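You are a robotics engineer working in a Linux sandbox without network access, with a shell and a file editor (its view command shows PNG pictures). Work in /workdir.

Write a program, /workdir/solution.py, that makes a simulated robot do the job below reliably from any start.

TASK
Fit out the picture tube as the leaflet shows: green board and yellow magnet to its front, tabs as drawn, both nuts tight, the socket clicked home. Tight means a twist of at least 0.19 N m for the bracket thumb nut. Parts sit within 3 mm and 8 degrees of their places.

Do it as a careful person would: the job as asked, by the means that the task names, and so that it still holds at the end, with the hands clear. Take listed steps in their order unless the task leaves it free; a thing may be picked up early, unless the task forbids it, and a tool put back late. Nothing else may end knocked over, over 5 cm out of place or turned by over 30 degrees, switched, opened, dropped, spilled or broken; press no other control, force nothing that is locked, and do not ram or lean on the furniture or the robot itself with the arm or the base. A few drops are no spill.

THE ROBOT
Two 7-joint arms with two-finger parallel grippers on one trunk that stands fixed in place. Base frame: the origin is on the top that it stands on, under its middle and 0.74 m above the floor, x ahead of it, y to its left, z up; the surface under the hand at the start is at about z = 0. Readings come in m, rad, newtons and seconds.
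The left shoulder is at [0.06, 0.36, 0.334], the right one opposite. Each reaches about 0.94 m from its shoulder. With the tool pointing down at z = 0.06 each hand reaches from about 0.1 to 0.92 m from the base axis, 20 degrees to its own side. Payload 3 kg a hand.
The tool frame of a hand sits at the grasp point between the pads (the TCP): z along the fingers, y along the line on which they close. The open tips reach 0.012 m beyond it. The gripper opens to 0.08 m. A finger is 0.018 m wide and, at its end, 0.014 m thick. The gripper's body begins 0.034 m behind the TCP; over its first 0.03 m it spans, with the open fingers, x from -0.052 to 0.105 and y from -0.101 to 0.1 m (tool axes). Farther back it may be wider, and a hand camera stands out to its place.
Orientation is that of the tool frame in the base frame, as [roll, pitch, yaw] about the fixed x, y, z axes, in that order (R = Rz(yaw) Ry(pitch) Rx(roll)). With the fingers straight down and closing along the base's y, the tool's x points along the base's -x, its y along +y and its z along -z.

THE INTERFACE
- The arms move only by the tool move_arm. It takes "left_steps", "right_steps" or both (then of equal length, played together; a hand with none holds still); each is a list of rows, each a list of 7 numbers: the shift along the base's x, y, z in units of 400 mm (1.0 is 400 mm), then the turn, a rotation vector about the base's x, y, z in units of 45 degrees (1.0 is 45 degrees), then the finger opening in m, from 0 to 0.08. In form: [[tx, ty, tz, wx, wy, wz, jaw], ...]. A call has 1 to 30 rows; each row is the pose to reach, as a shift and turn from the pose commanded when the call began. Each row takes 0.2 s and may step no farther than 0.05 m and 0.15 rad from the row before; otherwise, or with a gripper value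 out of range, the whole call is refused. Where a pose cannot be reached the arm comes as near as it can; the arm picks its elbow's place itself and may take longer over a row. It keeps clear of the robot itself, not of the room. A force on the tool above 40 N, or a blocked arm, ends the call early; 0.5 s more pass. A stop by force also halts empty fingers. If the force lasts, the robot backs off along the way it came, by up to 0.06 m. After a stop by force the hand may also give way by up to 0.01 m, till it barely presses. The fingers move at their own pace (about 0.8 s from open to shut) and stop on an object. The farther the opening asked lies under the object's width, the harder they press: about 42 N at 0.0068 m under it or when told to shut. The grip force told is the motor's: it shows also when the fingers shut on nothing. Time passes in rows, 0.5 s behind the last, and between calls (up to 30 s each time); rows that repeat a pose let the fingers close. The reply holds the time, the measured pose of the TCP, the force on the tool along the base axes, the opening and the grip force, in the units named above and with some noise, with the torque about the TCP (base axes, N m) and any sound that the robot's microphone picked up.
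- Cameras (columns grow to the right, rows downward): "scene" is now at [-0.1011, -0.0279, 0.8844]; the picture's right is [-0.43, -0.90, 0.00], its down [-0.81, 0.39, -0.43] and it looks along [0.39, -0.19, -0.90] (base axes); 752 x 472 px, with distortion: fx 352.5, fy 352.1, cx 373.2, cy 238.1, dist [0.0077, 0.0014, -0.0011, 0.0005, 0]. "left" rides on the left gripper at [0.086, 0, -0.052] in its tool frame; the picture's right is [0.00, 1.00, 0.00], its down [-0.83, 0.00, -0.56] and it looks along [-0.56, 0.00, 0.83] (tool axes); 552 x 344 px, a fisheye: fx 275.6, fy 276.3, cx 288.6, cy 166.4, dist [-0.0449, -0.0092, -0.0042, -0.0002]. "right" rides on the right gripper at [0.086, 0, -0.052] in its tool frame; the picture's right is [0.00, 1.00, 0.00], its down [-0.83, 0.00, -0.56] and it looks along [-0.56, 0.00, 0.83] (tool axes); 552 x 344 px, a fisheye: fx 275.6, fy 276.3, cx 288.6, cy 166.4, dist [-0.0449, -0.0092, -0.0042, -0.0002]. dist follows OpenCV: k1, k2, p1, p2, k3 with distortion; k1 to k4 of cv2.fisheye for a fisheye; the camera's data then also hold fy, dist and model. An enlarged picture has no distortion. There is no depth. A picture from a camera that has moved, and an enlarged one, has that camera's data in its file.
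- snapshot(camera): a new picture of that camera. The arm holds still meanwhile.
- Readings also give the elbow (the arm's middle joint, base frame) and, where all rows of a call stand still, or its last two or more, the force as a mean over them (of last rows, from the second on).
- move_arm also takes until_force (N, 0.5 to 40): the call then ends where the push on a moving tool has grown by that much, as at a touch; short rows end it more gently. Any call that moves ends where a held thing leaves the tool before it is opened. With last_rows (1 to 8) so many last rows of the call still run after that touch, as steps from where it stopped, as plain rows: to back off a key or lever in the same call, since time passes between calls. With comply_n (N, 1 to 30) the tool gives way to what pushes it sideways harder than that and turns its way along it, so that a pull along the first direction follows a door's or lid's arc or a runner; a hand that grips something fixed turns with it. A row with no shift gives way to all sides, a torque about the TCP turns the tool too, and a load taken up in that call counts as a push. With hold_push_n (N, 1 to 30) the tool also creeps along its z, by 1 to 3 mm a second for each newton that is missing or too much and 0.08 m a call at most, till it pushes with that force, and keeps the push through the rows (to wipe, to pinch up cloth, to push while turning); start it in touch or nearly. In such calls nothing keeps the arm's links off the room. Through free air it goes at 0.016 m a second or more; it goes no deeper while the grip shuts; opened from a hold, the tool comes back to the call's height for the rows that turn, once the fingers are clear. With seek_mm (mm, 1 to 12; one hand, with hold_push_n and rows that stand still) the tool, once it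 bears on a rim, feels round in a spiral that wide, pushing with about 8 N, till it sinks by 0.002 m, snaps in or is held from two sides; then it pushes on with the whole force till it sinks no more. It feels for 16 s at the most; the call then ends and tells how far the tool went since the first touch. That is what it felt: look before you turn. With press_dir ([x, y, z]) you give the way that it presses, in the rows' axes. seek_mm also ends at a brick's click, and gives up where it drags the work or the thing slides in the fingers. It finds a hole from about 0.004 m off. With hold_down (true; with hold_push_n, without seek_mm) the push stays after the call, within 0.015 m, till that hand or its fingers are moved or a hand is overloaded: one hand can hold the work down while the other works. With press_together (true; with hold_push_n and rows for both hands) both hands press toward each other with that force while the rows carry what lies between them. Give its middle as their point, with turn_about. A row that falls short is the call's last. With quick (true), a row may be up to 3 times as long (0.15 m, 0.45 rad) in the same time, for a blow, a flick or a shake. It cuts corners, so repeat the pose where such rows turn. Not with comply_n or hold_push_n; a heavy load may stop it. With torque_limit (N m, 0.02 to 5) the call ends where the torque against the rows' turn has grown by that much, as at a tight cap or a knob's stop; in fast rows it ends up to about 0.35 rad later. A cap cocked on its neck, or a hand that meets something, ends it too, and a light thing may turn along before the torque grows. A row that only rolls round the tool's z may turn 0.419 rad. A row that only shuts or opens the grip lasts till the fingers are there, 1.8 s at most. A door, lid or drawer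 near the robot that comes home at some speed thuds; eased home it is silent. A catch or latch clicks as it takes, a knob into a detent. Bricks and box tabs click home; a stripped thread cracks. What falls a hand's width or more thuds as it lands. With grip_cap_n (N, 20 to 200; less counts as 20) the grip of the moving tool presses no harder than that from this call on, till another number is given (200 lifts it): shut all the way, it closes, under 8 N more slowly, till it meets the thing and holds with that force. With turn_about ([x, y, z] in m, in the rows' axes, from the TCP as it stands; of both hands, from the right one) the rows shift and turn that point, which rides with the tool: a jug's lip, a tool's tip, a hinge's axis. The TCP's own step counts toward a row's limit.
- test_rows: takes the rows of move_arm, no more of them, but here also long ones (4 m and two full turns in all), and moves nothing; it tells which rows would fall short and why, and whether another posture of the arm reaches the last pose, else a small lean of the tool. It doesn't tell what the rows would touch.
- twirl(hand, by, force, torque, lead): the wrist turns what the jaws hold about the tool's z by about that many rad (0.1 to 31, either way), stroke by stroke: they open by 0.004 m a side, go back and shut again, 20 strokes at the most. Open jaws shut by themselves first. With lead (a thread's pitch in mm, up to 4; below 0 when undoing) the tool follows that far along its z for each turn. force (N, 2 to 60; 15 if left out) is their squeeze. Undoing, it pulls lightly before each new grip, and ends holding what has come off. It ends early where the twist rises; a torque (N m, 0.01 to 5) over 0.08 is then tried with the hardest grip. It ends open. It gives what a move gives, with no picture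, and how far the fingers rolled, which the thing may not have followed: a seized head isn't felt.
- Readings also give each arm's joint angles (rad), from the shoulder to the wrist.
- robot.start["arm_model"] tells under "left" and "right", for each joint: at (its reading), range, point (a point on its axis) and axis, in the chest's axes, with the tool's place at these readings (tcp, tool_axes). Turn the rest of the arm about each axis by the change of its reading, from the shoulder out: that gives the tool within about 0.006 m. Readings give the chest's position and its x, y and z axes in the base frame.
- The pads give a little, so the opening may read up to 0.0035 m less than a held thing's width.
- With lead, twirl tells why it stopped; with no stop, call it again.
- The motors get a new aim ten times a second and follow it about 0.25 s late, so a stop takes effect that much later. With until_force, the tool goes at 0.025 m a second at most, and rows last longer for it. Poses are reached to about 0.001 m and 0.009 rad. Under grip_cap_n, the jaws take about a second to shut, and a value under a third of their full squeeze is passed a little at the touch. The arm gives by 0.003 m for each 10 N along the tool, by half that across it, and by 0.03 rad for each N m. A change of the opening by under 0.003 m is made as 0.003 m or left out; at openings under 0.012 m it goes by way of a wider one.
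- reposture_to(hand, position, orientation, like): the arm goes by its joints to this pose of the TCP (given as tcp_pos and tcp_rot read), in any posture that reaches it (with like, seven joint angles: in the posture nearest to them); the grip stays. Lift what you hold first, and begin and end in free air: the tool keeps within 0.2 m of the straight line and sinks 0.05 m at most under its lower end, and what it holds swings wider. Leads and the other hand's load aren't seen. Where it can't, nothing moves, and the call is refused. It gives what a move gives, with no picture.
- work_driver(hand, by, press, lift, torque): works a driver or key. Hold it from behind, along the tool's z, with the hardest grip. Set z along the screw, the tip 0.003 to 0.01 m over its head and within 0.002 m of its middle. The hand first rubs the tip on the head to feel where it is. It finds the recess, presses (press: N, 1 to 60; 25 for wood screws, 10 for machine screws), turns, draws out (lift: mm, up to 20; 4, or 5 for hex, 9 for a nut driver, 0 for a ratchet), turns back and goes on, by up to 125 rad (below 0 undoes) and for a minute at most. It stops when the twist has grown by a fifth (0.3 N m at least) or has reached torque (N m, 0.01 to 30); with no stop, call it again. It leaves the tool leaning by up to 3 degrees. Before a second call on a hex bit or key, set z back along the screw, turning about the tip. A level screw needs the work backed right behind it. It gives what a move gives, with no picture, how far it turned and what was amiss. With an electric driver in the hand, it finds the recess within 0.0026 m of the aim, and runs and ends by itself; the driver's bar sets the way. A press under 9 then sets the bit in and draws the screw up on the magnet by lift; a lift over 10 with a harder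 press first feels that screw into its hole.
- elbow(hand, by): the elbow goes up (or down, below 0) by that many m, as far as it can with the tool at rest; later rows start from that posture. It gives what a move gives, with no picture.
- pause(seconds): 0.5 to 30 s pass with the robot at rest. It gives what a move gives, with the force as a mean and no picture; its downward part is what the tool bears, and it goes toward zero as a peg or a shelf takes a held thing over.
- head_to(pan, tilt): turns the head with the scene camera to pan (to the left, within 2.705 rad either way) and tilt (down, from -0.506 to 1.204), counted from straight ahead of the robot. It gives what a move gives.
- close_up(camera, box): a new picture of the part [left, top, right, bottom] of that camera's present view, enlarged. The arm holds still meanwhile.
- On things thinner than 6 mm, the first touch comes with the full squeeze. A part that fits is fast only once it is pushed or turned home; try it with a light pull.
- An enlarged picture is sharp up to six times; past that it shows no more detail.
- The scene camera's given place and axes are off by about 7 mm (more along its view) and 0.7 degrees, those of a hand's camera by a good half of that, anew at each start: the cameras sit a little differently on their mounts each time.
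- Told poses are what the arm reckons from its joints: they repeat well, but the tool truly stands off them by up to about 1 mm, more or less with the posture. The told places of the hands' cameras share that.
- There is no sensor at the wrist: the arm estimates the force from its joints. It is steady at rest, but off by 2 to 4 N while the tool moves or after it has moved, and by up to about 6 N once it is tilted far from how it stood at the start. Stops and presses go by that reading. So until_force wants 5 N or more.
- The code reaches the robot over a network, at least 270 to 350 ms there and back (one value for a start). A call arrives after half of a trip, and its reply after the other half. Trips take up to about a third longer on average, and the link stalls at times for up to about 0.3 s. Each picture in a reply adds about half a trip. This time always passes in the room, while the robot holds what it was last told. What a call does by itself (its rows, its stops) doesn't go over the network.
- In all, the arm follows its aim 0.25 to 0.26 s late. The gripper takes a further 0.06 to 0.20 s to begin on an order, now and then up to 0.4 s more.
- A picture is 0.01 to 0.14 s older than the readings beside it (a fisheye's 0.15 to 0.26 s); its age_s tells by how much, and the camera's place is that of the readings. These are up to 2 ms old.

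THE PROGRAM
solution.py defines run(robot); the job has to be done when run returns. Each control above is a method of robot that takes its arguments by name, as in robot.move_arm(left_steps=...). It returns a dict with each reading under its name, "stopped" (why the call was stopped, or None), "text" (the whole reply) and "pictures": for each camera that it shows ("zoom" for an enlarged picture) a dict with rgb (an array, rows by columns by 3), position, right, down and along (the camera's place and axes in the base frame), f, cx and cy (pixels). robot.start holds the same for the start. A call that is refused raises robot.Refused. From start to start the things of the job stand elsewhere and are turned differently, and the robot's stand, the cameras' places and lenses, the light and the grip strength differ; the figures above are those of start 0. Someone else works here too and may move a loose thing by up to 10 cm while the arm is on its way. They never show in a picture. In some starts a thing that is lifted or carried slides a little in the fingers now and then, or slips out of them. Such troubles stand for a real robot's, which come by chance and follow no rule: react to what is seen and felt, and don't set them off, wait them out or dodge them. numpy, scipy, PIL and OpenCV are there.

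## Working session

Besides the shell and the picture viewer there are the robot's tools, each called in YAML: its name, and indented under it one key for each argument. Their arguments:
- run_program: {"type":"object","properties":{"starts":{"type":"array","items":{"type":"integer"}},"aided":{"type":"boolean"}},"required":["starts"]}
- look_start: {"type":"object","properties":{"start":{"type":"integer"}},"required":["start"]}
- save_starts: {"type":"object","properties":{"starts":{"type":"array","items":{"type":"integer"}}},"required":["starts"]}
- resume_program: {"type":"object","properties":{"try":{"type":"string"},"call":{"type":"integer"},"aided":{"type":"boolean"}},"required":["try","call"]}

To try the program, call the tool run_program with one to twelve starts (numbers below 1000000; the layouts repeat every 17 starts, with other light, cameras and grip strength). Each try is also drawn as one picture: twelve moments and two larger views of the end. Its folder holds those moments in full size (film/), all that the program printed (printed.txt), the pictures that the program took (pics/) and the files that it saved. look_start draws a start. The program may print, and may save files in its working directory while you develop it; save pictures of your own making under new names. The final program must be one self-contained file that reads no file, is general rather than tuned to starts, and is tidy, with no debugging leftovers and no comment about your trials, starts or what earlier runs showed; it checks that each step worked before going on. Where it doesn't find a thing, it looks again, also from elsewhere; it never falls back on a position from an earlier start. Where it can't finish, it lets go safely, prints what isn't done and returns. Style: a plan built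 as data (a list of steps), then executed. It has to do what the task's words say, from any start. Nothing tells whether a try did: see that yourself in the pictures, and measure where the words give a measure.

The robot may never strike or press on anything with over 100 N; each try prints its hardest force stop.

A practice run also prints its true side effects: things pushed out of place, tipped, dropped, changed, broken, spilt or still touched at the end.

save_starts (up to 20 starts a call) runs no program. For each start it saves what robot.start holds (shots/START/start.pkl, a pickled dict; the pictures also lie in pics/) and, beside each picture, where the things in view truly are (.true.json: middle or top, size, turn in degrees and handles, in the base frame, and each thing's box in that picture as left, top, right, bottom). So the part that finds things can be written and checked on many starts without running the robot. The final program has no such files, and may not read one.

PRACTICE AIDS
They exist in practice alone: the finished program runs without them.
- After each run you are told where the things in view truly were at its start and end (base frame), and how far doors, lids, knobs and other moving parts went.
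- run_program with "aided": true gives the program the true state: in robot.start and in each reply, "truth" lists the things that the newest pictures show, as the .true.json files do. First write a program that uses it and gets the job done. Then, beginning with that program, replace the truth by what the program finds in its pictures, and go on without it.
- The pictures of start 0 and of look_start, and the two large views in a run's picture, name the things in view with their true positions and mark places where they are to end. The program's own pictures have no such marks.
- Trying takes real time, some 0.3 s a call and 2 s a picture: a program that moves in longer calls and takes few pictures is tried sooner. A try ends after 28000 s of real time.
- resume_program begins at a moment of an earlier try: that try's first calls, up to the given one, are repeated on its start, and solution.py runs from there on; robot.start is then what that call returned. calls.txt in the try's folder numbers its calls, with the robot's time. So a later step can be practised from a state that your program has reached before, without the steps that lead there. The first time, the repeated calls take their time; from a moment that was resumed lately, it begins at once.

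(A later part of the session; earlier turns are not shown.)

```bash
cd /workdir; ls; ls src dev; wc -l src/*; cat dev/mk.sh; cat src/a_head.py src/b_kin.py src/c_arm.py
```

```text
dev
pics
runs
shots
solution.py
src
start0
dev:
aik.py
am.py
base0.py
cal.pkl
common.py
e1.py
e2.py
e3.py
first4.py
kin.py
l1.py
lg.sh
log.py
mk.sh
mkres.py
mont.py
n1.py
noses.pkl
p1.py
p2.py
p3.py
p4.py
p5.py
probe_rows.pkl
proto.py
r1.py
r2.py
r3.py
r4.py
rect.py
res.py
shapes.py
stock.py
stock_17.pkl
stock_18.pkl
stock_19.pkl
stock_20.pkl
stock_21.pkl
stock_22.pkl
stock_23.pkl
stock_24.pkl
stock_25.pkl
stock_26.pkl
stock_27.pkl
stock_28.pkl
stock_29.pkl
stock_30.pkl
stock_33.pkl
t1.py
t10.py
t11.py
t12.py
t13.py
t2.py
t3.py
t4.py
t5.py
t6.py
t7.py
t8.py
t9.py
trace.py
v1.py
v10.py
v11.py
v12.py
v12b.py
v13.py
v14.py
v15.py
v16.py
v17.py
v2.py
v3.py
v4.py
v5.py
v6.py
v7.py
v8.py
v9.py
vis.py
vm.py
w1.py
w10.py
w11.py
w12.py
w13.py
w14.py
w15.py
w16.py
w2.py
w3.py
w4.py
w5.py
w6.py
w7.py
w8.py
w9.py
x1.py
x2.py

src:
a_head.py
b_kin.py
c_arm.py
d_parts.py
e_view.py
f_scene.py
g_plan.py
h_eye.py
i_job.py
y_plan.py
   74 src/a_head.py
  268 src/b_kin.py
  166 src/c_arm.py
  145 src/d_parts.py
  184 src/e_view.py
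  144 src/f_scene.py
  212 src/g_plan.py
   30 src/h_eye.py
  476 src/i_job.py
   41 src/y_plan.py
 1740 total
#!/bin/bash
# mk.sh extra files... -> solution.py
cd /workdir; cat src/[a-y]_*.py "$@" > solution.py; python3 -c "import ast;ast.parse(open('/workdir/solution.py').read())"
"""Fit out the picture tube as its leaflet shows, working with the right arm and its hand camera.

Lengths are in metres and angles in radians, in the robot's base frame. The job is the list PLAN at the end.
"""
from dataclasses import dataclass, replace
from itertools import chain, islice

import cv2
import numpy as np
from scipy import ndimage
from scipy.spatial.transform import Rotation

MM = 0.001
DEG = np.pi / 180
UP, STILL = np.array([0.0, 0.0, 1.0]), np.zeros(3)


class Failed(Exception):
    """A step did not work."""


class NoWay(Failed):
    """The arm has no free way to a pose."""


class Bumped(Failed):
    """The arm met something."""


def wrap(angle, period=2 * np.pi):
    return (angle + period / 2) % period - period / 2


def heading(azimuth):
    return np.array([np.cos(azimuth), np.sin(azimuth), 0.0])


def azimuth_of(vector):
    return np.arctan2(vector[1], vector[0])


def pose(position=(0, 0, 0), turn=(0, 0, 0)):
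    """A 4x4 pose from a position and a rotation vector."""
    T = np.eye(4)
    T[:3, :3] = Rotation.from_rotvec(turn).as_matrix()
    T[:3, 3] = position
    return T


def level(position, azimuth=0.0):
    return pose(position, (0, 0, azimuth))


def shifted(T, shift):
    return pose(shift) @ T


def apply(T, points):
    return points @ T[:3, :3].T + T[:3, 3]


def turn_between(A, B):
    """The rotation vector, in base axes, that takes the axes of A to those of B."""
    return Rotation.from_matrix(B[:3, :3] @ A[:3, :3].T).as_rotvec()


def tool_pose(position, azimuth, lean=0.0):
    """Fingers down with the camera toward `azimuth`; `lean` tips the wrist away from the camera."""
    T = pose(position)
    T[:3, 0] = heading(azimuth) * np.cos(lean) + UP * np.sin(lean)
    T[:3, 2] = heading(azimuth) * np.sin(lean) - UP * np.cos(lean)
    T[:3, 1] = np.cross(T[:3, 2], T[:3, 0])
    return T


# ---------------------------------------------------------------- the arm's shape

UPPER_ARM, FOREARM, ELBOW_OFFSET, WRIST_OFFSET, WRIST_TO_TCP = 0.316, 0.384, 0.0825, 0.088, 0.207
LINKS = [(0, 0, 0), (0, 0, -1), (0, UPPER_ARM, 1), (ELBOW_OFFSET, 0, 1), (-ELBOW_OFFSET, FOREARM, -1),
         (0, 0, 1), (WRIST_OFFSET, 0, 1)]                   # offset, length and twist in quarter turns
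BALLS = np.array([                                          # link, centre in that link's frame, radius
    (0, 0, 0, -.16, .058), (0, 0, -.01, -.11, .06), (0, 0, -.04, -.06, .058), (0, 0, -.03, 0, .056),
    (0, 0, -.075, 0, .056), (1, 0, 0, .03, .056), (1, 0, 0, .075, .056), (1, 0, -.06, .04, .058),
    (1, 0, -.11, .01, .06), (1, 0, -.16, 0, .058), (2, 0, 0, -.1, .06), (2, .02, .02, -.055, .055),
    (2, .0825, .02, 0, .055), (2, .0825, .058, 0, .054), (3, 0, 0, .02, .055), (3, 0, 0, .058, .054),
    (3, -.06, .055, .02, .055), (3, -.0825, .1, 0, .06), (4, 0, 0, -.23, .06), (4, 0, .03, -.18, .05),
    (4, 0, .07, -.13, .035), (4, 0, .085, -.08, .035), (4, 0, .08, 0, .052), (4, 0, .03, 0, .052),
    (5, 0, 0, .005, .05), (5, .045, 0, 0, .048), (5, .088, .035, 0, .047), (5, .088, -.01, 0, .047),
    (6, 0, 0, .075, .046)])
BALL_LINK, BALL_RADIUS = BALLS[:, 0].astype(int), BALLS[:, 4]
PALM = 0.034                                                # from the TCP back to the gripper's body
SELF_GAP = 0.022                                            # what the arm itself keeps from the robot's body
PAD_MIDDLE = 0.003                                          # from the TCP on to the middle of the pads


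def box_points(xs, ys, zs, step):
    """Points on the surface of a box."""
    axes = [np.linspace(a, b, max(2, int(np.ceil(abs(b - a) / step)) + 1)) for a, b in (xs, ys, zs)]
    grid = np.stack(np.meshgrid(*axes, indexing="ij"), -1)
    outer = np.ones(grid.shape[:3], bool)
    outer[1:-1, 1:-1, 1:-1] = False
    return grid[outer]


HAND_BOXES = np.array([[(-.032, .032), (-.102, .102), (-.058, -PALM)], [(-.032, .032), (-.102, .102), (-.115, -.08)],
                       [(-.052, -.036), (-.016, .016), (-.11, -.044)], [(.074, .108), (-.015, .015), (-.08, -.044)],
                       [(.035, .085), (-.007, .007), (-.12, -.085)]])
HAND_BODY = np.vstack([box_points(*box, step) for box, step in zip(HAND_BOXES, (.0125, .035, .016, .016, .02))])
HAND_BALLS = np.array([(x, y * side, z, radius) for side in (1, -1) for x, y, z, radius in   # as the robot reckons it
                       [(-15, 10, -45, 47), (2, 78, -49, 39), (0, 78, -101, 40), (94, 10, -58, 23)]]) * MM
FINGER = np.vstack([box_points((-.009, .009), (0, .014), (-.006, .011), .009),
                    box_points((-.0105, .0105), (.008, .027), (-.03, -.02), .011)])


def hand_points(jaw, load=None):
    """Points on the hand, and on what it holds, in the tool frame."""
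    finger = FINGER + (0, jaw / 2, 0)
    return np.vstack([HAND_BODY, finger, finger * (1, -1, 1)] + ([] if load is None else [load]))


class Kinematics:
    """Joint readings to poses and back, for one arm."""

    def __init__(self, start, hand):
        model = start["arm_model"][hand]
        side = 1 if hand == "right" else -1
        self.shoulder = np.array(model["point"][0]) + start["chest position"]
        self.low, self.high = np.array(model["range"]).T
        self.sign = np.array([side, 1, side, -1, side, -1, side])
        self.zero = np.array([0, 0, 0, 0, 0, np.pi, 0])
        self.mount, self.flange = pose(self.shoulder), level((0, 0, WRIST_TO_TCP), np.pi)
        self.joints = [pose((offset, 0, 0), (twist * np.pi / 2, 0, 0)) for offset, _, twist in LINKS]

    def frames(self, joints):
        """The seven link frames and the tool frame, for each row of joint readings."""
        angles = np.atleast_2d(joints) * self.sign + self.zero
        T, out = self.mount, []
        for (_, length, _), joint, angle in zip(LINKS, self.joints, angles.T):
            spin = np.tile(np.eye(4), (len(angle), 1, 1))
            spin[:, 0, 0] = spin[:, 1, 1] = np.cos(angle)
            spin[:, 1, 0], spin[:, 0, 1], spin[:, 2, 3] = np.sin(angle), -np.sin(angle), length
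            T = T @ joint @ spin
            out.append(T)
        return np.stack(out + [T @ self.flange], 1)

    def tool(self, joints):
        return self.frames(joints)[0, 7]

    def margin(self, joints):
        return np.minimum(joints - self.low, self.high - joints).min(-1)

    def postures(self, T):
        """Postures within the joints' ranges that put the tool at T: closest together where the range runs out."""
        def dot(a, b):
            return (a * b).sum(-1)

        def mix(angle, a, b):
            return np.cos(angle)[:, None] * a + np.sin(angle)[:, None] * b

        upper, fore = np.hypot(UPPER_ARM, ELBOW_OFFSET), np.hypot(FOREARM, ELBOW_OFFSET)
        bends = np.arctan2(ELBOW_OFFSET, UPPER_ARM), np.arctan2(ELBOW_OFFSET, FOREARM)
        t7 = np.arange(self.low[6], self.high[6], 0.008) * self.sign[6]
        x6, y6 = mix(t7, -T[:3, 0], T[:3, 1]), -T[:3, 2]
        reach = T[:3, 3] + WRIST_TO_TCP * y6 - WRIST_OFFSET * x6 - self.shoulder
        d = np.sqrt(dot(reach, reach))
        out = []
        with np.errstate(invalid="ignore"):
            t4 = np.arccos((upper ** 2 + fore ** 2 - d ** 2) / (2 * upper * fore)) - np.pi - sum(bends)
            cone = np.arccos((fore ** 2 + d ** 2 - upper ** 2) / (2 * fore * d)) + bends[1]
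            a, b = dot(x6, reach) / d, dot(y6, reach) / d
            for branch in (1, -1):
                t6 = (np.arctan2(a, b) + branch * np.arccos(np.cos(cone) / np.hypot(a, b)) + 1) % (2 * np.pi) - 1
                z5, x5 = mix(t6, y6, x6), mix(t6, x6, -y6)
                x4 = dot(reach, z5)[:, None] * z5 - reach
                x4 /= np.sqrt(dot(x4, x4))[:, None]
                t5 = np.arctan2(-dot(x4, np.cross(z5, x5)), dot(x4, x5))
                x3, z3 = mix(t4, x4, -z5), mix(t4, z5, x4)
                for flip in (1, -1):
                    t1, t2 = np.arctan2(flip * z3[:, 1], flip * z3[:, 0]), flip * np.arccos(z3[:, 2])
                    ahead = np.c_[np.cos(t1), np.sin(t1), 0 * t1]
                    t3 = np.arctan2(dot(x3, np.cross(UP, ahead)), dot(x3, mix(t2, ahead, -UP)))
                    out.append((np.c_[t1, t2, t3, t4, t5, t6, t7] - self.zero) * self.sign)
            out = np.vstack(out)
            out = out[self.margin(out) > 0.01]
        way = np.cumsum(abs(np.diff(out, axis=0, prepend=9)).max(1) / np.clip(self.margin(out), 0.03, 0.2))
        return out[np.diff(way.astype(int), prepend=-1) > 0]


# ---------------------------------------------------------------- the room

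def past_corner(a, b):
    """The distance from a corner's solid, given those from its two faces; below 0 inside."""
    return np.where((a > 0) & (b > 0), np.hypot(a, b), np.maximum(a, b))


class Pillar:
    """An upright cylinder that stands on the bench."""

    def __init__(self, centre, radius, top):
        self.centre, self.radius, self.top = np.array(centre[:2], float), radius, top

    def distance(self, p):
        aside = np.hypot(p[..., 0] - self.centre[0], p[..., 1] - self.centre[1]) - self.radius
        return past_corner(aside, p[..., 2] - self.top)


class Block:
    """A level box that stands on the bench."""

    def __init__(self, centre, azimuth, half, top):
        self.centre, self.half, self.top = np.array(centre[:2], float), half, top
        self.cos, self.sin, self.radius = np.cos(azimuth), np.sin(azimuth), np.hypot(*half)

    def distance(self, p):
        dx, dy, z = p[..., 0] - self.centre[0], p[..., 1] - self.centre[1], p[..., 2]
        x, y = dx * self.cos + dy * self.sin, dy * self.cos - dx * self.sin
        return past_corner(past_corner(abs(x) - self.half[0], abs(y) - self.half[1]), z - self.top)


def nearest(obstacles, points, radii=0.0, within=0.06):
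    """For each row of points, the least gap to the obstacles, up to `within`."""
    gap = np.full(len(points), within)
    flat, reach = points.reshape(-1, 3), within + np.max(radii)
    low, high = flat.min(0) - reach, flat.max(0) + reach
    for o in obstacles:
        if o.top > low[2] and np.all(o.centre + o.radius > low[:2]) and np.all(o.centre - o.radius < high[:2]):
            gap = np.minimum(gap, (o.distance(points) - radii).min(1))
    return gap


class Space:
    """Gaps between the right arm and the room or the robot, and paths that keep them."""

    def __init__(self, kin):
        self.kin, self.random = kin, np.random.default_rng(1)
        foot = kin.shoulder[:2]
        self.body = [Pillar(foot + .005, .058, .14), Pillar(foot + (-.064, .006), .062, .14),
                     Block(foot + (-.062, .004), 0, (.045, .066), .02),
                     Block(foot * (1, -1) + (.1, 0), 0, (.35, .12), 1.1),
                     Pillar((0, 0), .032, .02), Block((-.04, 0), 0, (.076, .01), .088), Pillar((-.02, 0), .03, 1.1)]
        self.room = []

    def hand_gaps(self, tools, hand):
        """For each tool pose, the hand's least gaps to the room and to the robot's fixed body, and its height."""
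        points, balls = (p @ tools[:, :3, :3].transpose(0, 2, 1) + tools[:, None, :3, 3] for p in (hand, HAND_BALLS[:, :3]))
        room = np.minimum(nearest(self.room, points), points[:, :len(HAND_BODY), 2].min(1) + .003)
        own = np.minimum(nearest(self.body, points) + .001, nearest(self.body, balls, HAND_BALLS[:, 3]))
        return room, own, points[..., 2].min(1)

    def arm_gaps(self, joints):
        """For each posture, the links' least gaps to the room and to the robot."""
        F = self.kin.frames(joints)
        balls = (F[:, BALL_LINK, :3, :3] @ BALLS[:, 1:4, None])[..., 0] + F[:, BALL_LINK][..., :3, 3]
        moving, outer, inner = BALL_LINK >= 2, BALL_LINK >= 4, BALL_LINK <= 1
        room = np.minimum(nearest(self.room, balls[:, moving], BALL_RADIUS[moving]),
                          (balls[:, moving, 2] - BALL_RADIUS[moving]).min(1))
        apart = np.linalg.norm(balls[:, outer, None] - balls[:, None, inner], axis=-1)
        own = np.minimum(nearest(self.body, balls[:, moving], BALL_RADIUS[moving]),
                         (apart - BALL_RADIUS[outer, None] - BALL_RADIUS[inner]).min((1, 2)))
        near = inner | (BALL_LINK == 4)
        local = (balls[:, near] - F[:, 7, None, :3, 3]) @ F[:, 7, :3, :3]
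        outside = np.maximum(HAND_BOXES[:, :, 0] - local[:, :, None], local[:, :, None] - HAND_BOXES[:, :, 1])
        apart = np.linalg.norm(np.maximum(outside, 0), axis=-1).min(2) - BALL_RADIUS[near]
        return room, np.minimum(own, apart.min(1))

    def gaps(self, joints, hand):
        """Least gaps to the room and to the robot, and the height of the hand's lowest point."""
        room, own, height = self.hand_gaps(self.kin.frames(joints)[:, 7], hand)
        return (*np.minimum((room, own), self.arm_gaps(joints)), height)

    def path(self, start, goal, hand):
        """Postures from start to goal with free straight joint moves between them, or None."""
        ends = np.array(self.gaps([start, goal], hand)).min(1)
        floor = np.array([0, SELF_GAP, 0])
        need = np.minimum((.018, .033, .045), ends - 0.2 * abs(ends - floor) - 0.5 * MM)
        lean = min(np.cos(55 * DEG), -self.kin.frames([start, goal])[:, 7, 2, 2].max() - 0.02)

        def free(a, b):
            q = np.linspace(a, b, int(abs(b - a).max() / 0.035) + 2)[1:]
            for some in (q[::-5], q):
                if (-self.kin.frames(some)[:, 7, 2, 2]).min() < lean:
                    return False
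                if np.any(np.array(self.gaps(some, hand)).min(1) < need):
                    return False
            return True

        if free(start, goal):
            return [start, goal]
        trees = [[(start, None)], [(goal, None)]]
        for k in range(900):
            aim = self.sample(start, goal, k)
            reached = []
            for tree in (trees[k % 2], trees[1 - k % 2]):
                node = min(tree, key=lambda n: joint_distance(n[0], aim))
                for _ in range(8):
                    span = abs(aim - node[0]).max()
                    q = node[0] + (aim - node[0]) * min(1, 0.4 / max(span, 1e-9))
                    if span < 1e-9 or not free(node[0], q):
                        break
                    node = (q, node)
                    tree.append(node)
                reached.append(node)
                if len(reached) == 1:
                    aim = node[0]
            if abs(reached[0][0] - reached[1][0]).max() < 1e-9:
                halves = [unroll(n) for n in (reached if k % 2 == 0 else reached[::-1])]
                return self.shorten(halves[0][::-1] + halves[1][1:], free)
        return None

    def sample(self, start, goal, k):
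        """A posture to grow the search toward: mostly one with the tool down, above the way."""
        a, b = self.kin.tool(start), self.kin.tool(goal)
        t = self.random.choice([0, 1, self.random.random()])
        between, spread = start + t * (goal - start), min(0.2, 0.04 + k * 0.002)
        if k % 4 < 3:
            place = a[:3, 3] + t * (b[:3, 3] - a[:3, 3]) + self.random.normal(0, spread, 3) * (1, 1, 0)
            place[2] += self.random.uniform(0, 0.25)
            T = self.kin.tool(between) if k % 4 else tool_pose(place, self.random.uniform(-np.pi, np.pi))
            q = self.kin.postures(pose(place, self.random.normal(0, 0.2, 3)) @ pose(-T[:3, 3]) @ T)
            q = q[self.kin.margin(q) > 0.04]
            if len(q):
                return q[np.argmin(joint_distance(q, between) + self.random.uniform(0, 8 * spread, len(q)))]
        return np.clip(between + self.random.normal(0, 4 * spread, 7), self.kin.low + 0.04, self.kin.high - 0.04)

    def shorten(self, path, free):
        for _ in range(2):
            short, i = [path[0]], 0
            while i < len(path) - 1:
                i = next(j for j in range(len(path) - 1, i, -1) if j == i + 1 or free(path[i], path[j]))
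                short.append(path[i])
            path = [q for a, b in zip(short, short[1:]) for q in np.linspace(a, b, 4, endpoint=False)] + short[-1:]
            path.reverse()
        return short[::-1]


def joint_distance(a, b):
    return np.linalg.norm((a - b) * (1, 1, 1, 1, .7, .7, .35), axis=-1)


def unroll(node):
    return [] if node is None else [node[0]] + unroll(node[1])


# ---------------------------------------------------------------- driving the arm

SPRING = np.array([.1, .1, .3]) * MM                        # how far the upright hand is bent aside by each newton


def steps_of(rows):
    """Rows of (shift, turn, opening), in the robot's units."""
    return [[*map(float, np.r_[np.array(shift) / 0.4, np.array(turn) / (np.pi / 4), jaw])] for shift, turn, jaw in rows]


class Arm:
    """The right arm: its last readings, straight moves, and free moves by its joints."""

    def __init__(self, robot):
        self.robot = robot
        self.kin = Kinematics(robot.start, "right")
        self.space = Space(self.kin)
        self.jaw, self.load = 0.08, None
        self.note(robot.start)

    def note(self, reply):
        self.T = pose(reply["right_tcp_pos"], Rotation.from_euler("xyz", reply["right_tcp_rot"]).as_rotvec())
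        self.joints = np.array(reply["right_joint angles"])
        self.width, self.squeeze = reply["right_width"], reply["right_gripper_force"]
        self.force = np.array(reply.get("right_mean force", reply["right_contact_force"]))
        self.stopped = reply["stopped"]
        return reply

    def play(self, rows, **options):
        """Run rows of (shift, turn, opening), given from the present pose."""
        self.jaw = rows[-1][2]
        return self.note(self.robot.move_arm(right_steps=steps_of(rows), **options))

    def allows(self, T, jaw):
        """Whether the robot lets the hand come to the pose T; it is asked only where that is close to its body."""
        if self.space.hand_gaps(T[None], hand_points(jaw))[1][0] > SELF_GAP + .008:
            return True
        rows = [((T - self.T)[:3, 3], turn_between(self.T, T), jaw)]
        return "no clear posture" not in self.robot.test_rows(right_steps=steps_of(rows))["text"]

    def glide(self, goal, step=0.03, **options):
        """Move the tool in a straight line to the pose `goal`."""
        shift, turn = goal[:3, 3] - self.T[:3, 3], turn_between(self.T, goal)
        n = int(np.clip(np.ceil(max(np.linalg.norm(shift) / step, np.linalg.norm(turn) / 0.12)), 1, 30))
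        return self.play([(shift * t, turn * t, self.jaw) for t in np.arange(1, n + 1) / n], **options)

    def lower(self, goal, step=.003, **options):
        """Move the tool straight down to the pose `goal`, making good any offset sideways in the first row."""
        shift, turn = goal[:3, 3] - self.T[:3, 3], turn_between(self.T, goal)
        n = int(np.clip(np.ceil(abs(shift[2]) / step), 1, 30))
        return self.play([(shift * (1, 1, t), turn, self.jaw) for t in np.arange(1, n + 1) / n], **options)

    def nudge(self, shift, **options):
        return self.glide(shifted(self.T, shift), **options)

    def set_jaw(self, opening, **options):
        return self.play([(STILL, STILL, opening)] * 2, **options)

    def yield_for(self, opening):
        """Set the fingers, and tell the shift that would undo the change in the push from the side."""
        before = self.force
        self.play([(STILL, STILL, opening)] * 3)
        return (self.force - before) * SPRING * (1, 1, 0)

    def shut(self, openings):
        """Shut the fingers on a part, to the first of `openings` at which they come to a steady hold."""
        for k, opening in enumerate(openings):
            if k:
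                self.set_jaw(self.width + .008)
            self.play([(STILL, STILL, opening)] * (4 if opening else 2))
            if not self.stopped and self.squeeze > 2.5:
                return

    def hop(self, joints, splits=4):
        """One move by the joints. Where it is refused, as close to the body, it is made in halves or by rows."""
        T = self.kin.tool(joints)
        try:
            self.note(self.robot.reposture_to(hand="right", position=T[:3, 3].tolist(), like=joints.tolist(),
                                              orientation=Rotation.from_matrix(T[:3, :3]).as_euler("xyz").tolist()))
        except self.robot.Refused:
            if abs(self.joints - joints).max() < 0.25:
                self.glide(T, step=.015)
                if self.stopped or np.allclose(self.T, T, atol=.02):
                    return
            if not splits or abs(self.joints - joints).max() < 0.25:
                raise
            self.hop((self.joints + joints) / 2, splits - 1)
            if not self.stopped:
                self.hop(joints, splits - 1)

    def hops(self, a, b):
        """Cut a straight joint move into hops on which the tool keeps near a straight line."""
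        way = self.kin.frames(np.linspace(a, b, 9))[:, 7, :3, 3]
        bow = np.linalg.norm(way - np.linspace(way[0], way[-1], 9), axis=1).max()
        if bow < 0.08 and min(way[0, 2], way[-1, 2]) - way[:, 2].min() < 0.02 and abs(b - a)[:6].max() < 1.7:
            return [b]
        return self.hops(a, (a + b) / 2) + self.hops((a + b) / 2, b)

    def travel(self, goal):
        """Go to the posture `goal` through free air; after a touch, go back and give that way up."""
        for _ in range(5):
            path = self.space.path(self.joints, goal, hand_points(max(self.jaw, self.width), self.load))
            if path is None:
                break
            try:
                for q in [q for a, b in zip(path, path[1:]) for q in self.hops(a, b)]:
                    before = self.joints
                    self.hop(q)
                    if self.stopped:
                        why = self.stopped
                        self.hop(before)
                        raise Bumped(why)
                    if abs(self.joints - q).max() > 0.3:
                        break
                else:
                    return
            except self.robot.Refused:
                continue
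        raise NoWay("no free way for the arm")

    def ratings(self, poses, hand, least=0.0):
        """For each of `poses`, its postures and their scores; nothing if the hand alone scores under `least`.

        A score is the least room that is left to the joints' ends, the robot and the things around.
        """
        room, own, _ = self.space.hand_gaps(np.array(poses), hand)
        own = np.interp(own.min() - SELF_GAP, (-.06, -.004, .002, .022), (-0.62, 0, 0.025, 0.25))     # doubtful near 0
        limit, layers = min(0.2, (room.min() - .001) * 25, own), []
        for T in poses:
            q = self.kin.postures(T) if limit > least else []
            if not len(q):
                return []
            room, own = self.space.arm_gaps(q)
            score = np.min([(room - .006) * 7, (own - SELF_GAP) * 11, self.kin.margin(q)], 0)
            layers.append((q, np.minimum(score, limit)))
        return layers

    def course(self, poses, hand, near=None, keep=3):
        """The easiest postures at the first of `poses` from which the others follow smoothly: [(score, joints)]."""
        layers = self.ratings(poses, hand)
        if not layers:
            return []
        q, score = layers[-1]
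        for before, here in layers[-2::-1]:
            close = abs(before[:, None] - q[None]).max(-1) < 0.5
            q, score = before, np.minimum(here, np.where(close, score, -1).max(1))
        q, score = q[score > 0], score[score > 0]
        score = score + 0.1 * self.kin.margin(q)
        if near is not None:
            score = score - 0.012 * joint_distance(q, near)
        found = []
        for k in np.argsort(-score):
            if len(found) < keep and all(joint_distance(q[k], other) > 1 for _, other in found):
                found.append((score[k], q[k]))
        return found

    def reach(self, poses):
        """Go to the first of `poses`, in a posture from which the others can follow."""
        for _, joints in self.course(poses, hand_points(max(self.jaw, self.width)), self.joints):
            try:
                return self.travel(joints)
            except NoWay:
                continue
        raise NoWay("the arm can't get there")
```

```bash
cd /workdir; cat src/d_parts.py src/g_plan.py
```

```text
# ---------------------------------------------------------------- the things

def circle(radius, height, facing=0, centre=(0, 0)):
    """Edge points round a level circle, each as (place, direction, way it faces): up, out (1) or in (-1)."""
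    angles = np.linspace(0, 2 * np.pi, max(6, int(2 * np.pi * radius / (1.5 * MM))), endpoint=False)
    out = np.c_[np.cos(angles), np.sin(angles), 0 * angles]
    return np.stack([out * radius + (*centre, height), np.cross(UP, out), facing * out + (0 if facing else UP)], 1)


def oblong(back, front, half, height, facing=0, step=MM, sides=4):
    """Edge points round a level oblong; with three sides, the back is left out."""
    corners, edges = np.array([(back, -half, height), (front, -half, height), (front, half, height), (back, half, height)]), []
    for a, b in zip(corners[:sides], np.roll(corners, -1, 0)):
        length = np.linalg.norm(b - a)
        along = (b - a) / length
        edges += [(a + along * s, along, np.cross(along, UP) if facing else UP)
                  for s in np.arange(step, length - step / 2, step)]
    return np.array(edges)


def ring(radius, height, lip=.0116):
    """The edges of a ring whose bore is chamfered to fit the tube's neck."""
    return [circle(radius, height), circle(lip, height), circle(.0105, height - MM),
            circle(radius, 0, 1), circle(.0105, MM, -1)]


# Colours are ranges of log(red / green) and log(blue / green), counted from those of the bench.
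BENCH = ((-.09, .085), (-.075, .055))
GREY = ((.07, .28), (0, .27))
BEIGE = ((.12, .27), (-.03, .11))
BRASS = ((.07, .46), (-.8, .26))
RUST = ((.45, 1.1), (-.35, .08))
BROWN = ((.22, 1.3), (-.9, .18))
SCARLET = ((.45, 2.5), (-.2, .35))
AZURE = ((-.8, .15), (.35, 1.3))


@dataclass(frozen=True)
class Nose:
    """A tab, board or magnet that stands out along a part's x; `tint` is the way its colour differs from the bench."""
    reach: float
    half: float
    bottom: float
    top: float
    tint: tuple


@dataclass(frozen=True, eq=False)
class Part:
    """A part's frame sits in the middle of its underside, with x along its nose or length."""
    name: str
    radius: float                   # half the width at which it is gripped
    height: float
    rims: list                      # its edges, without those of the nose
    face: float                     # a radius at which its top shows its colour
    colour: tuple
    nose: Nose = None
    foot: float = 0.0               # radius at the underside, where that is wider
    grip_height: float = 0.0        # least height of the pads' middle over the underside
    symmetry: int = 0               # how many turns look alike; 0 where any does
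    lies_at: tuple = (0.0,)         # heights at which its underside may lie
    free: float = np.pi             # how far the closing line may turn from square to the nose
    squeezes: tuple = (0.0,)        # the openings to ask for when gripping it; a soft part has to stay round

    def opening(self):
        return 2 * self.radius + .016

    def edges(self):
        n = self.nose
        return np.vstack(self.rims + [oblong(self.radius, n.reach, n.half, z, z < n.top, sides=3)
                                      for z in ((n.top, n.bottom) if n else ())])

    def outline(self):
        """Points on the part, in its own frame."""
        if self is BRACKET:
            return box_points((-.078, .078), (-.019, .019), (0, self.height), .02)
        rim = np.array([heading(a) for a in np.arange(12) * np.pi / 6])
        points = [rim * max(self.radius, self.foot), rim * self.radius + UP * self.height]
        if self.nose:
            n = self.nose
            points.append(box_points((self.radius, n.reach), (-n.half, n.half), (0, n.top), 1))
        return np.vstack(points)

    def obstacles(self, T):
        top = T[2, 3] + self.height
        if self is BRACKET:
            return [Block(T[:3, 3], azimuth_of(T[:3, 0]), (.078, .019), top)]
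        found = [Pillar(T[:3, 3], max(self.radius, self.foot), top)]
        if self.nose:
            middle = apply(T, np.array([self.nose.reach / 2, 0, 0]))
            found.append(Block(middle, azimuth_of(T[:3, 0]), (self.nose.reach / 2, self.nose.half), top))
        return found


REST_TOP, REST_HALF = .014, (.045, .022)                    # the wooden rest under the bracket
CUSHION = Part("rubber cushion ring", .021, .008, ring(.0208, .008, .01185), .0165, RUST,
               squeezes=3 * (.039, .040, .0395, .0385))
YOKE = Part("deflection yoke", .023, .032, [circle(.0231, .032), circle(.0106, .032)], .017, GREY,
            Nose(.028, .012, .015, .029, (-1, -1)), foot=.027, grip_height=.027, symmetry=1, free=38 * DEG)
BRACKET = Part("yoke bracket", .019, .005,
               [oblong(-.078, .078, .019, .005, step=2.5 * MM), oblong(-.078, .078, .019, 0, 1, step=5 * MM),
                circle(.01125, .005), circle(.004, .005, 0, (-.066, 0)), circle(.004, .005, 0, (.066, 0))],
               .015, GREY, grip_height=.005, symmetry=2, lies_at=(REST_TOP, 0.0), free=DEG)
NUT = Part("bracket thumb nut", .013, .014, [circle(.01255, .014), circle(.01255, 0, 1)] + 4 * [circle(.00345, .014)],
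           .008, BRASS, grip_height=.012)
RED = Part("red centring ring", .017, .008, ring(.017, .008), .0143, SCARLET,
           Nose(.031, .005, .0005, .0075, (1, 0)), symmetry=1, free=44 * DEG)
BLUE = replace(RED, name="blue centring ring", colour=AZURE, nose=replace(RED.nose, tint=(0, 1)))
MAGNET = Part("focus magnet", .0225, .014, ring(.0224, .0135, .01155) + [circle(.0219, .014)], .017, GREY)
TRAP = Part("ion trap", .0145, .010, ring(.0143, .010), .013, BRASS,
            Nose(.0251, .0079, .0005, .0095, (.3, -1)), symmetry=1, free=26 * DEG)
SOCKET = Part("neck socket", .013, .018, [circle(.01105, .018), circle(.0129, .0165), circle(.0129, 0, 1)]
              + [circle(r, .018, 0, heading(k * np.pi / 4)[:2] * .0075) for k in range(8) for r in (.0008, .0016)],
              .0045, BROWN, grip_height=.016, symmetry=8)

# The tube's frame sits on the bench under the neck, with x to its front.
STAND = np.vstack([oblong(-.058, .058, .080, .008, step=3 * MM), oblong(-.058, .058, .080, 0, 1, step=6 * MM)])
STAND_FACE = oblong(-.053, .053, .072, .008, step=.01)[:, 0]
ANODE = box_points((.034, .040), (-.004, .004), (.045, .045), .003)                 # the red spot on its front
CAP = np.vstack([circle(.00985, 0), circle(.00885, 0)])
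PINS = np.array([heading(k * np.pi / 4) * .00525 for k in (0, 2, 3, 4, 5, 6, 7)])
NECK_RADIUS, CAP_TOP, PIN_TOP = .010, .164, .172
POST_SPAN, POST_TOP, STUD_TOP = .066, .108, .130
THREAD_START = .120                 # where the underside of a nut comes to rest before it is turned
HOVER = .06                         # how far over a part the hand comes and goes


def tube_obstacles(T):
    """The bare tube on its stand."""
    turn, centre = azimuth_of(T[:3, 0]), T[:3, 3]
    found = [Block(centre, turn, (.058, .080), .008), Block(centre, turn, (.044, .057), .038),
             Block(centre, turn, (.034, .044), .055), Pillar(centre, .022, .068),
             Pillar(centre, NECK_RADIUS, CAP_TOP), Pillar(centre, .006, PIN_TOP)]
    for side in (-1, 1):
        post = apply(T, np.array([0, side * POST_SPAN, 0]))
        found += [Pillar(post, .0055, POST_TOP), Pillar(post, .003, STUD_TOP)]
    return found


@dataclass(eq=False)
class Thing:
    """A part and where it was last seen."""
    part: Part
    T: np.ndarray

# ---------------------------------------------------------------- choosing grips

CARRY = .180                        # height of a held part's underside while it is moved over the tube
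EASY = 0.12                         # the score of a move that leaves the arm all the room it needs


@dataclass(frozen=True)
class Seat:
    """Where a part belongs, in the tube's frame."""
    part: Part
    height: float
    turn: float = 0.0
    post: int = 0                   # on the neck (0), or on the post to the left (1) or right (-1) of the tube's x
    gates: tuple = (.168,)          # heights of the underside just before it has to pass over something

    def __str__(self):
        return {1: "left ", 0: "", -1: "right "}[self.post] + self.part.name

    def pose(self, tube):
        return tube @ level((0, self.post * POST_SPAN, self.height), self.turn)


@dataclass(frozen=True)
class Grip:
    """How the tool stands on a part: the camera's side from the part's x, the lean, and the shift to that side."""
    side: float
    lean: float
    slide: float = 0.0
    floor: float = 0.0              # how high over the bench the part lies
    aside: float = 0.0              # a shift along the closing line: the fingers draw the part in as they shut

    def opening(self, part):
        return 2 * (part.radius + abs(self.aside)) + (.010 if self.aside else .016)

    def pad_drop(self):
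        """How far the pads' lowest corner hangs under their middle."""
        return .009 * (np.cos(self.lean) + abs(np.sin(self.lean)))

    def height_on(self, part):
        """Height of the pads' middle over the part's underside, with the whole hand clear of the bench."""
        body = (HAND_BODY - (0, 0, PAD_MIDDLE)) @ tool_pose((0, 0, 0), 0, self.lean)[2, :3]
        return max(part.grip_height, max(self.pad_drop() + .001, .002 - body.min()) - self.floor)

    def tool_on(self, part):
        """The tool's pose in the part's frame."""
        T = tool_pose(heading(self.side) * self.slide + UP * self.height_on(part), self.side, self.lean)
        return T @ pose((0, self.aside, -PAD_MIDDLE))

    def suits(self, part):
        """Whether the pads get enough of the part, and keep off its nose."""
        overlap = part.height - self.height_on(part) + self.pad_drop()
        return (overlap > min(.0045, 0.7 * part.height) and abs(wrap(self.side, np.pi)) <= part.free
                and self.opening(part) <= .08)

    def resembles(self, other):
        return abs(wrap(self.side - other.side)) + abs(self.lean - other.lean) + 10 * abs(self.slide - other.slide) < 0.3

    def plainness(self):
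        """1 for the grip that is surest to hold a part, and less for awkward ones."""
        return 1 - 0.3 * abs(self.lean - 20 * DEG) - 12 * abs(self.aside) - 2 * abs(self.slide)


def at_height(T, z):
    return shifted(T, UP * (z - T[2, 3]))


def lowest(seat, tool):
    """How low the hand can bring a part's underside before the gripper's body nears the tube's pins."""
    if seat.part in (BRACKET, NUT):
        return seat.height
    palm = apply(tool, np.array([0, 0, -PALM]))
    over = palm[2] + (np.hypot(*palm[:2]) - .006) * np.tan(np.arccos(-tool[2, 2]))
    return max(seat.height, PIN_TOP + .004 - over)


def beside(part, goal, tool, tube):
    """The pose of a held part at which the camera sees both it and the tube's pins."""
    T = pose((*tube[:2, 3], CARRY)) @ pose(-goal[:3, 3]) @ goal
    toward = heading(azimuth_of((goal @ tool)[:3, 1 if part is BRACKET else 0]))
    room = .03 if part is BRACKET else .016
    return shifted(T, -toward * ((part.outline() @ goal[:3, :3].T @ toward).max() + room))


def alike(part, T):
    """The poses in which a part looks as it does at T."""
    n = part.symmetry or 18
    return [T @ level((0, 0, 0), k * 2 * np.pi / n) for k in range(n)]


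def turned_like(part, T, other):
    """T, turned to lie as near to the azimuth of `other` as the part's symmetry allows."""
    turn = azimuth_of(other[:3, 0]) - azimuth_of(T[:3, 0])
    return pose(T[:3, 3], UP * (turn - (wrap(turn, 2 * np.pi / part.symmetry) if part.symmetry else 0))) @ pose(-T[:3, 3]) @ T


@dataclass
class Choice:
    """A way to move a part: taken at the pose `start` with `grip`, it is brought to the pose `goal`."""
    score: float = 0.0
    grip: Grip = None
    start: np.ndarray = None
    goal: np.ndarray = None


class Grips:
    """Finds grips in which the arm can both take a part and bring it to its place."""

    def __init__(self, arm):
        self.arm = arm

    def score(self, tools, jaw):
        found = self.arm.course(tools, hand_points(jaw), keep=1)
        return found[0][0] if found else 0

    def at_bench(self, tool, jaw):
        """How easily the hand comes down to the pose `tool`."""
        score = self.score([shifted(tool, UP * HOVER * t) for t in (1, .5, 0)], jaw)
        return score if score and self.arm.allows(tool, jaw) else 0

    def take(self, part, T, grip):
        return self.at_bench(T @ grip.tool_on(part), grip.opening(part))

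    @staticmethod
    def way_in(seat, goal, tool, tube):
        """The tool's poses from beside the neck down to the seat."""
        heights = np.linspace(CARRY, lowest(seat, tool) + .006, 3)
        return [T @ tool for T in [beside(seat.part, goal, tool, tube)] + [at_height(goal, z) for z in heights]]

    def for_tube(self, seat, tube, floor):
        """The grips that can fit a part, the best first."""
        part, goal = seat.part, seat.pose(tube)
        if part is BRACKET:
            options = [(T, Grip(0, lean * DEG, slide, floor)) for T in alike(part, goal) for lean in (20, 25, 30, 40)
                       for slide in (-.05, -.06, -.07)]
        else:
            toward, options = azimuth_of(self.arm.kin.shoulder - goal[:3, 3]), []
            for azimuth in toward + np.arange(-90, 91, 15) * DEG:
                T = turned_like(part, goal, level((0, 0, 0), azimuth))
                side = round(wrap(azimuth - azimuth_of(T[:3, 0])), 4)
                options += [(T, Grip(side, lean * DEG)) for lean in ((25, 35, 45) if part is NUT else (35, 40, 45))]
        fits = [Choice(self.score(self.way_in(seat, T, grip.tool_on(part), tube), 2 * part.radius + .008), grip, goal=T)
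                for T, grip in options if grip.suits(part)]
        return sorted([fit for fit in fits if fit.score > 0], key=lambda fit: -fit.score)

    def direct(self, part, T, fits):
        """The best of `fits` in which the part can be taken from T."""
        best, tried = Choice(), set()
        for fit in fits:
            if fit.score > best.score and fit.grip not in tried:
                tried.add(fit.grip)
                for start in alike(part, T):
                    ease = self.take(part, start, fit.grip)
                    score = min(fit.score, ease) + 0.01 * ease
                    if score > best.score:
                        best = replace(fit, score=score, start=start)
        return best

    def any_takes(self, part, T):
        """The best few of all grips in which the part can be taken from T."""
        slides = (-.07, -.06, 0, .06, .07) if part is BRACKET else (0,)
        grips = [Grip(side * DEG, lean * DEG, slide, T[2, 3], aside * MM) for side in range(0, 360, 10)
                 for lean in (-30, -20, -10, 0, 10, 20, 35, 45, 50, 55) for slide in slides
                 for aside in (0, -6, 6, -12, 12, -20, 20, -27, 27)]
        rated = []
        for grip in sorted([grip for grip in grips if grip.suits(part)], key=lambda grip: -grip.plainness()):
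            if sum(score > EASY * grip.plainness() for score, _ in rated) >= 8:
                break
            rated.append((self.leeway(part, T, grip, -0.25), grip))
        best = []
        for _, grip in sorted(rated, key=lambda r: -r[0]):
            if len(best) < 8 and not any(grip.resembles(other) for other in best):
                best.append(grip)
        best[:3] = [self.improved(part, T, grip) for grip in best[:3]]
        takes = [Choice(min(EASY, self.take(part, T, grip)) * grip.plainness(), grip, T) for grip in best]
        return sorted([take for take in takes if take.score > 0], key=lambda take: -take.score)

    def leeway(self, part, T, grip, least):
        """A rough score for taking a part; below 0 and down to `least`, it tells how much room is missing."""
        tools = [shifted(T @ grip.tool_on(part), UP * height) for height in (0, HOVER)]
        layers = self.arm.ratings(tools, hand_points(grip.opening(part)), least)
        score = min([scores.max() for _, scores in layers], default=least)
        return min(score, min(score, EASY) * grip.plainness())

    def improved(self, part, T, grip):
        """A grip near `grip` that leaves the arm more room, found by small random changes."""
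        best, slide = self.leeway(part, T, grip, -0.25), grip.slide
        for size in np.linspace(1, 0.3, 200 if best < 0.7 * EASY else 0):
            change = self.arm.space.random.normal(0, size, 4) * (4 * DEG * (part is not BRACKET), 3 * DEG, MM, 3 * MM)
            other = Grip(grip.side + change[0], np.clip(grip.lean + change[1], -35 * DEG, 58 * DEG),
                         np.clip(grip.slide + change[2], slide - .006, slide + .006), grip.floor, grip.aside + change[3])
            score = self.leeway(part, T, other, min(best, 0)) if other.suits(part) else best
            if score > best:
                best, grip = score, other
        return grip

    def by_way_of(self, part, T, fits, places):
        """The best way to move a part to one of `places` from which it can be fitted."""
        takes, best = self.any_takes(part, T), Choice()
        for laid in places:
            if not takes or best.score > 0.9 * min(takes[0].score, fits[0].score):
                break
            if nearest(self.arm.space.room, apply(laid, part.outline())[None] + UP * .006)[0] < .005:
                continue
            onward = None
            for take in [take for take in takes if take.score > best.score]:
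                score = min(take.score, self.take(part, laid, replace(take.grip, aside=0)))
                if score > best.score:
                    onward = onward or self.direct(part, laid, fits[:6])
                    if min(score, onward.score) > best.score:
                        best = replace(take, score=min(score, onward.score), goal=laid)
        return best
```

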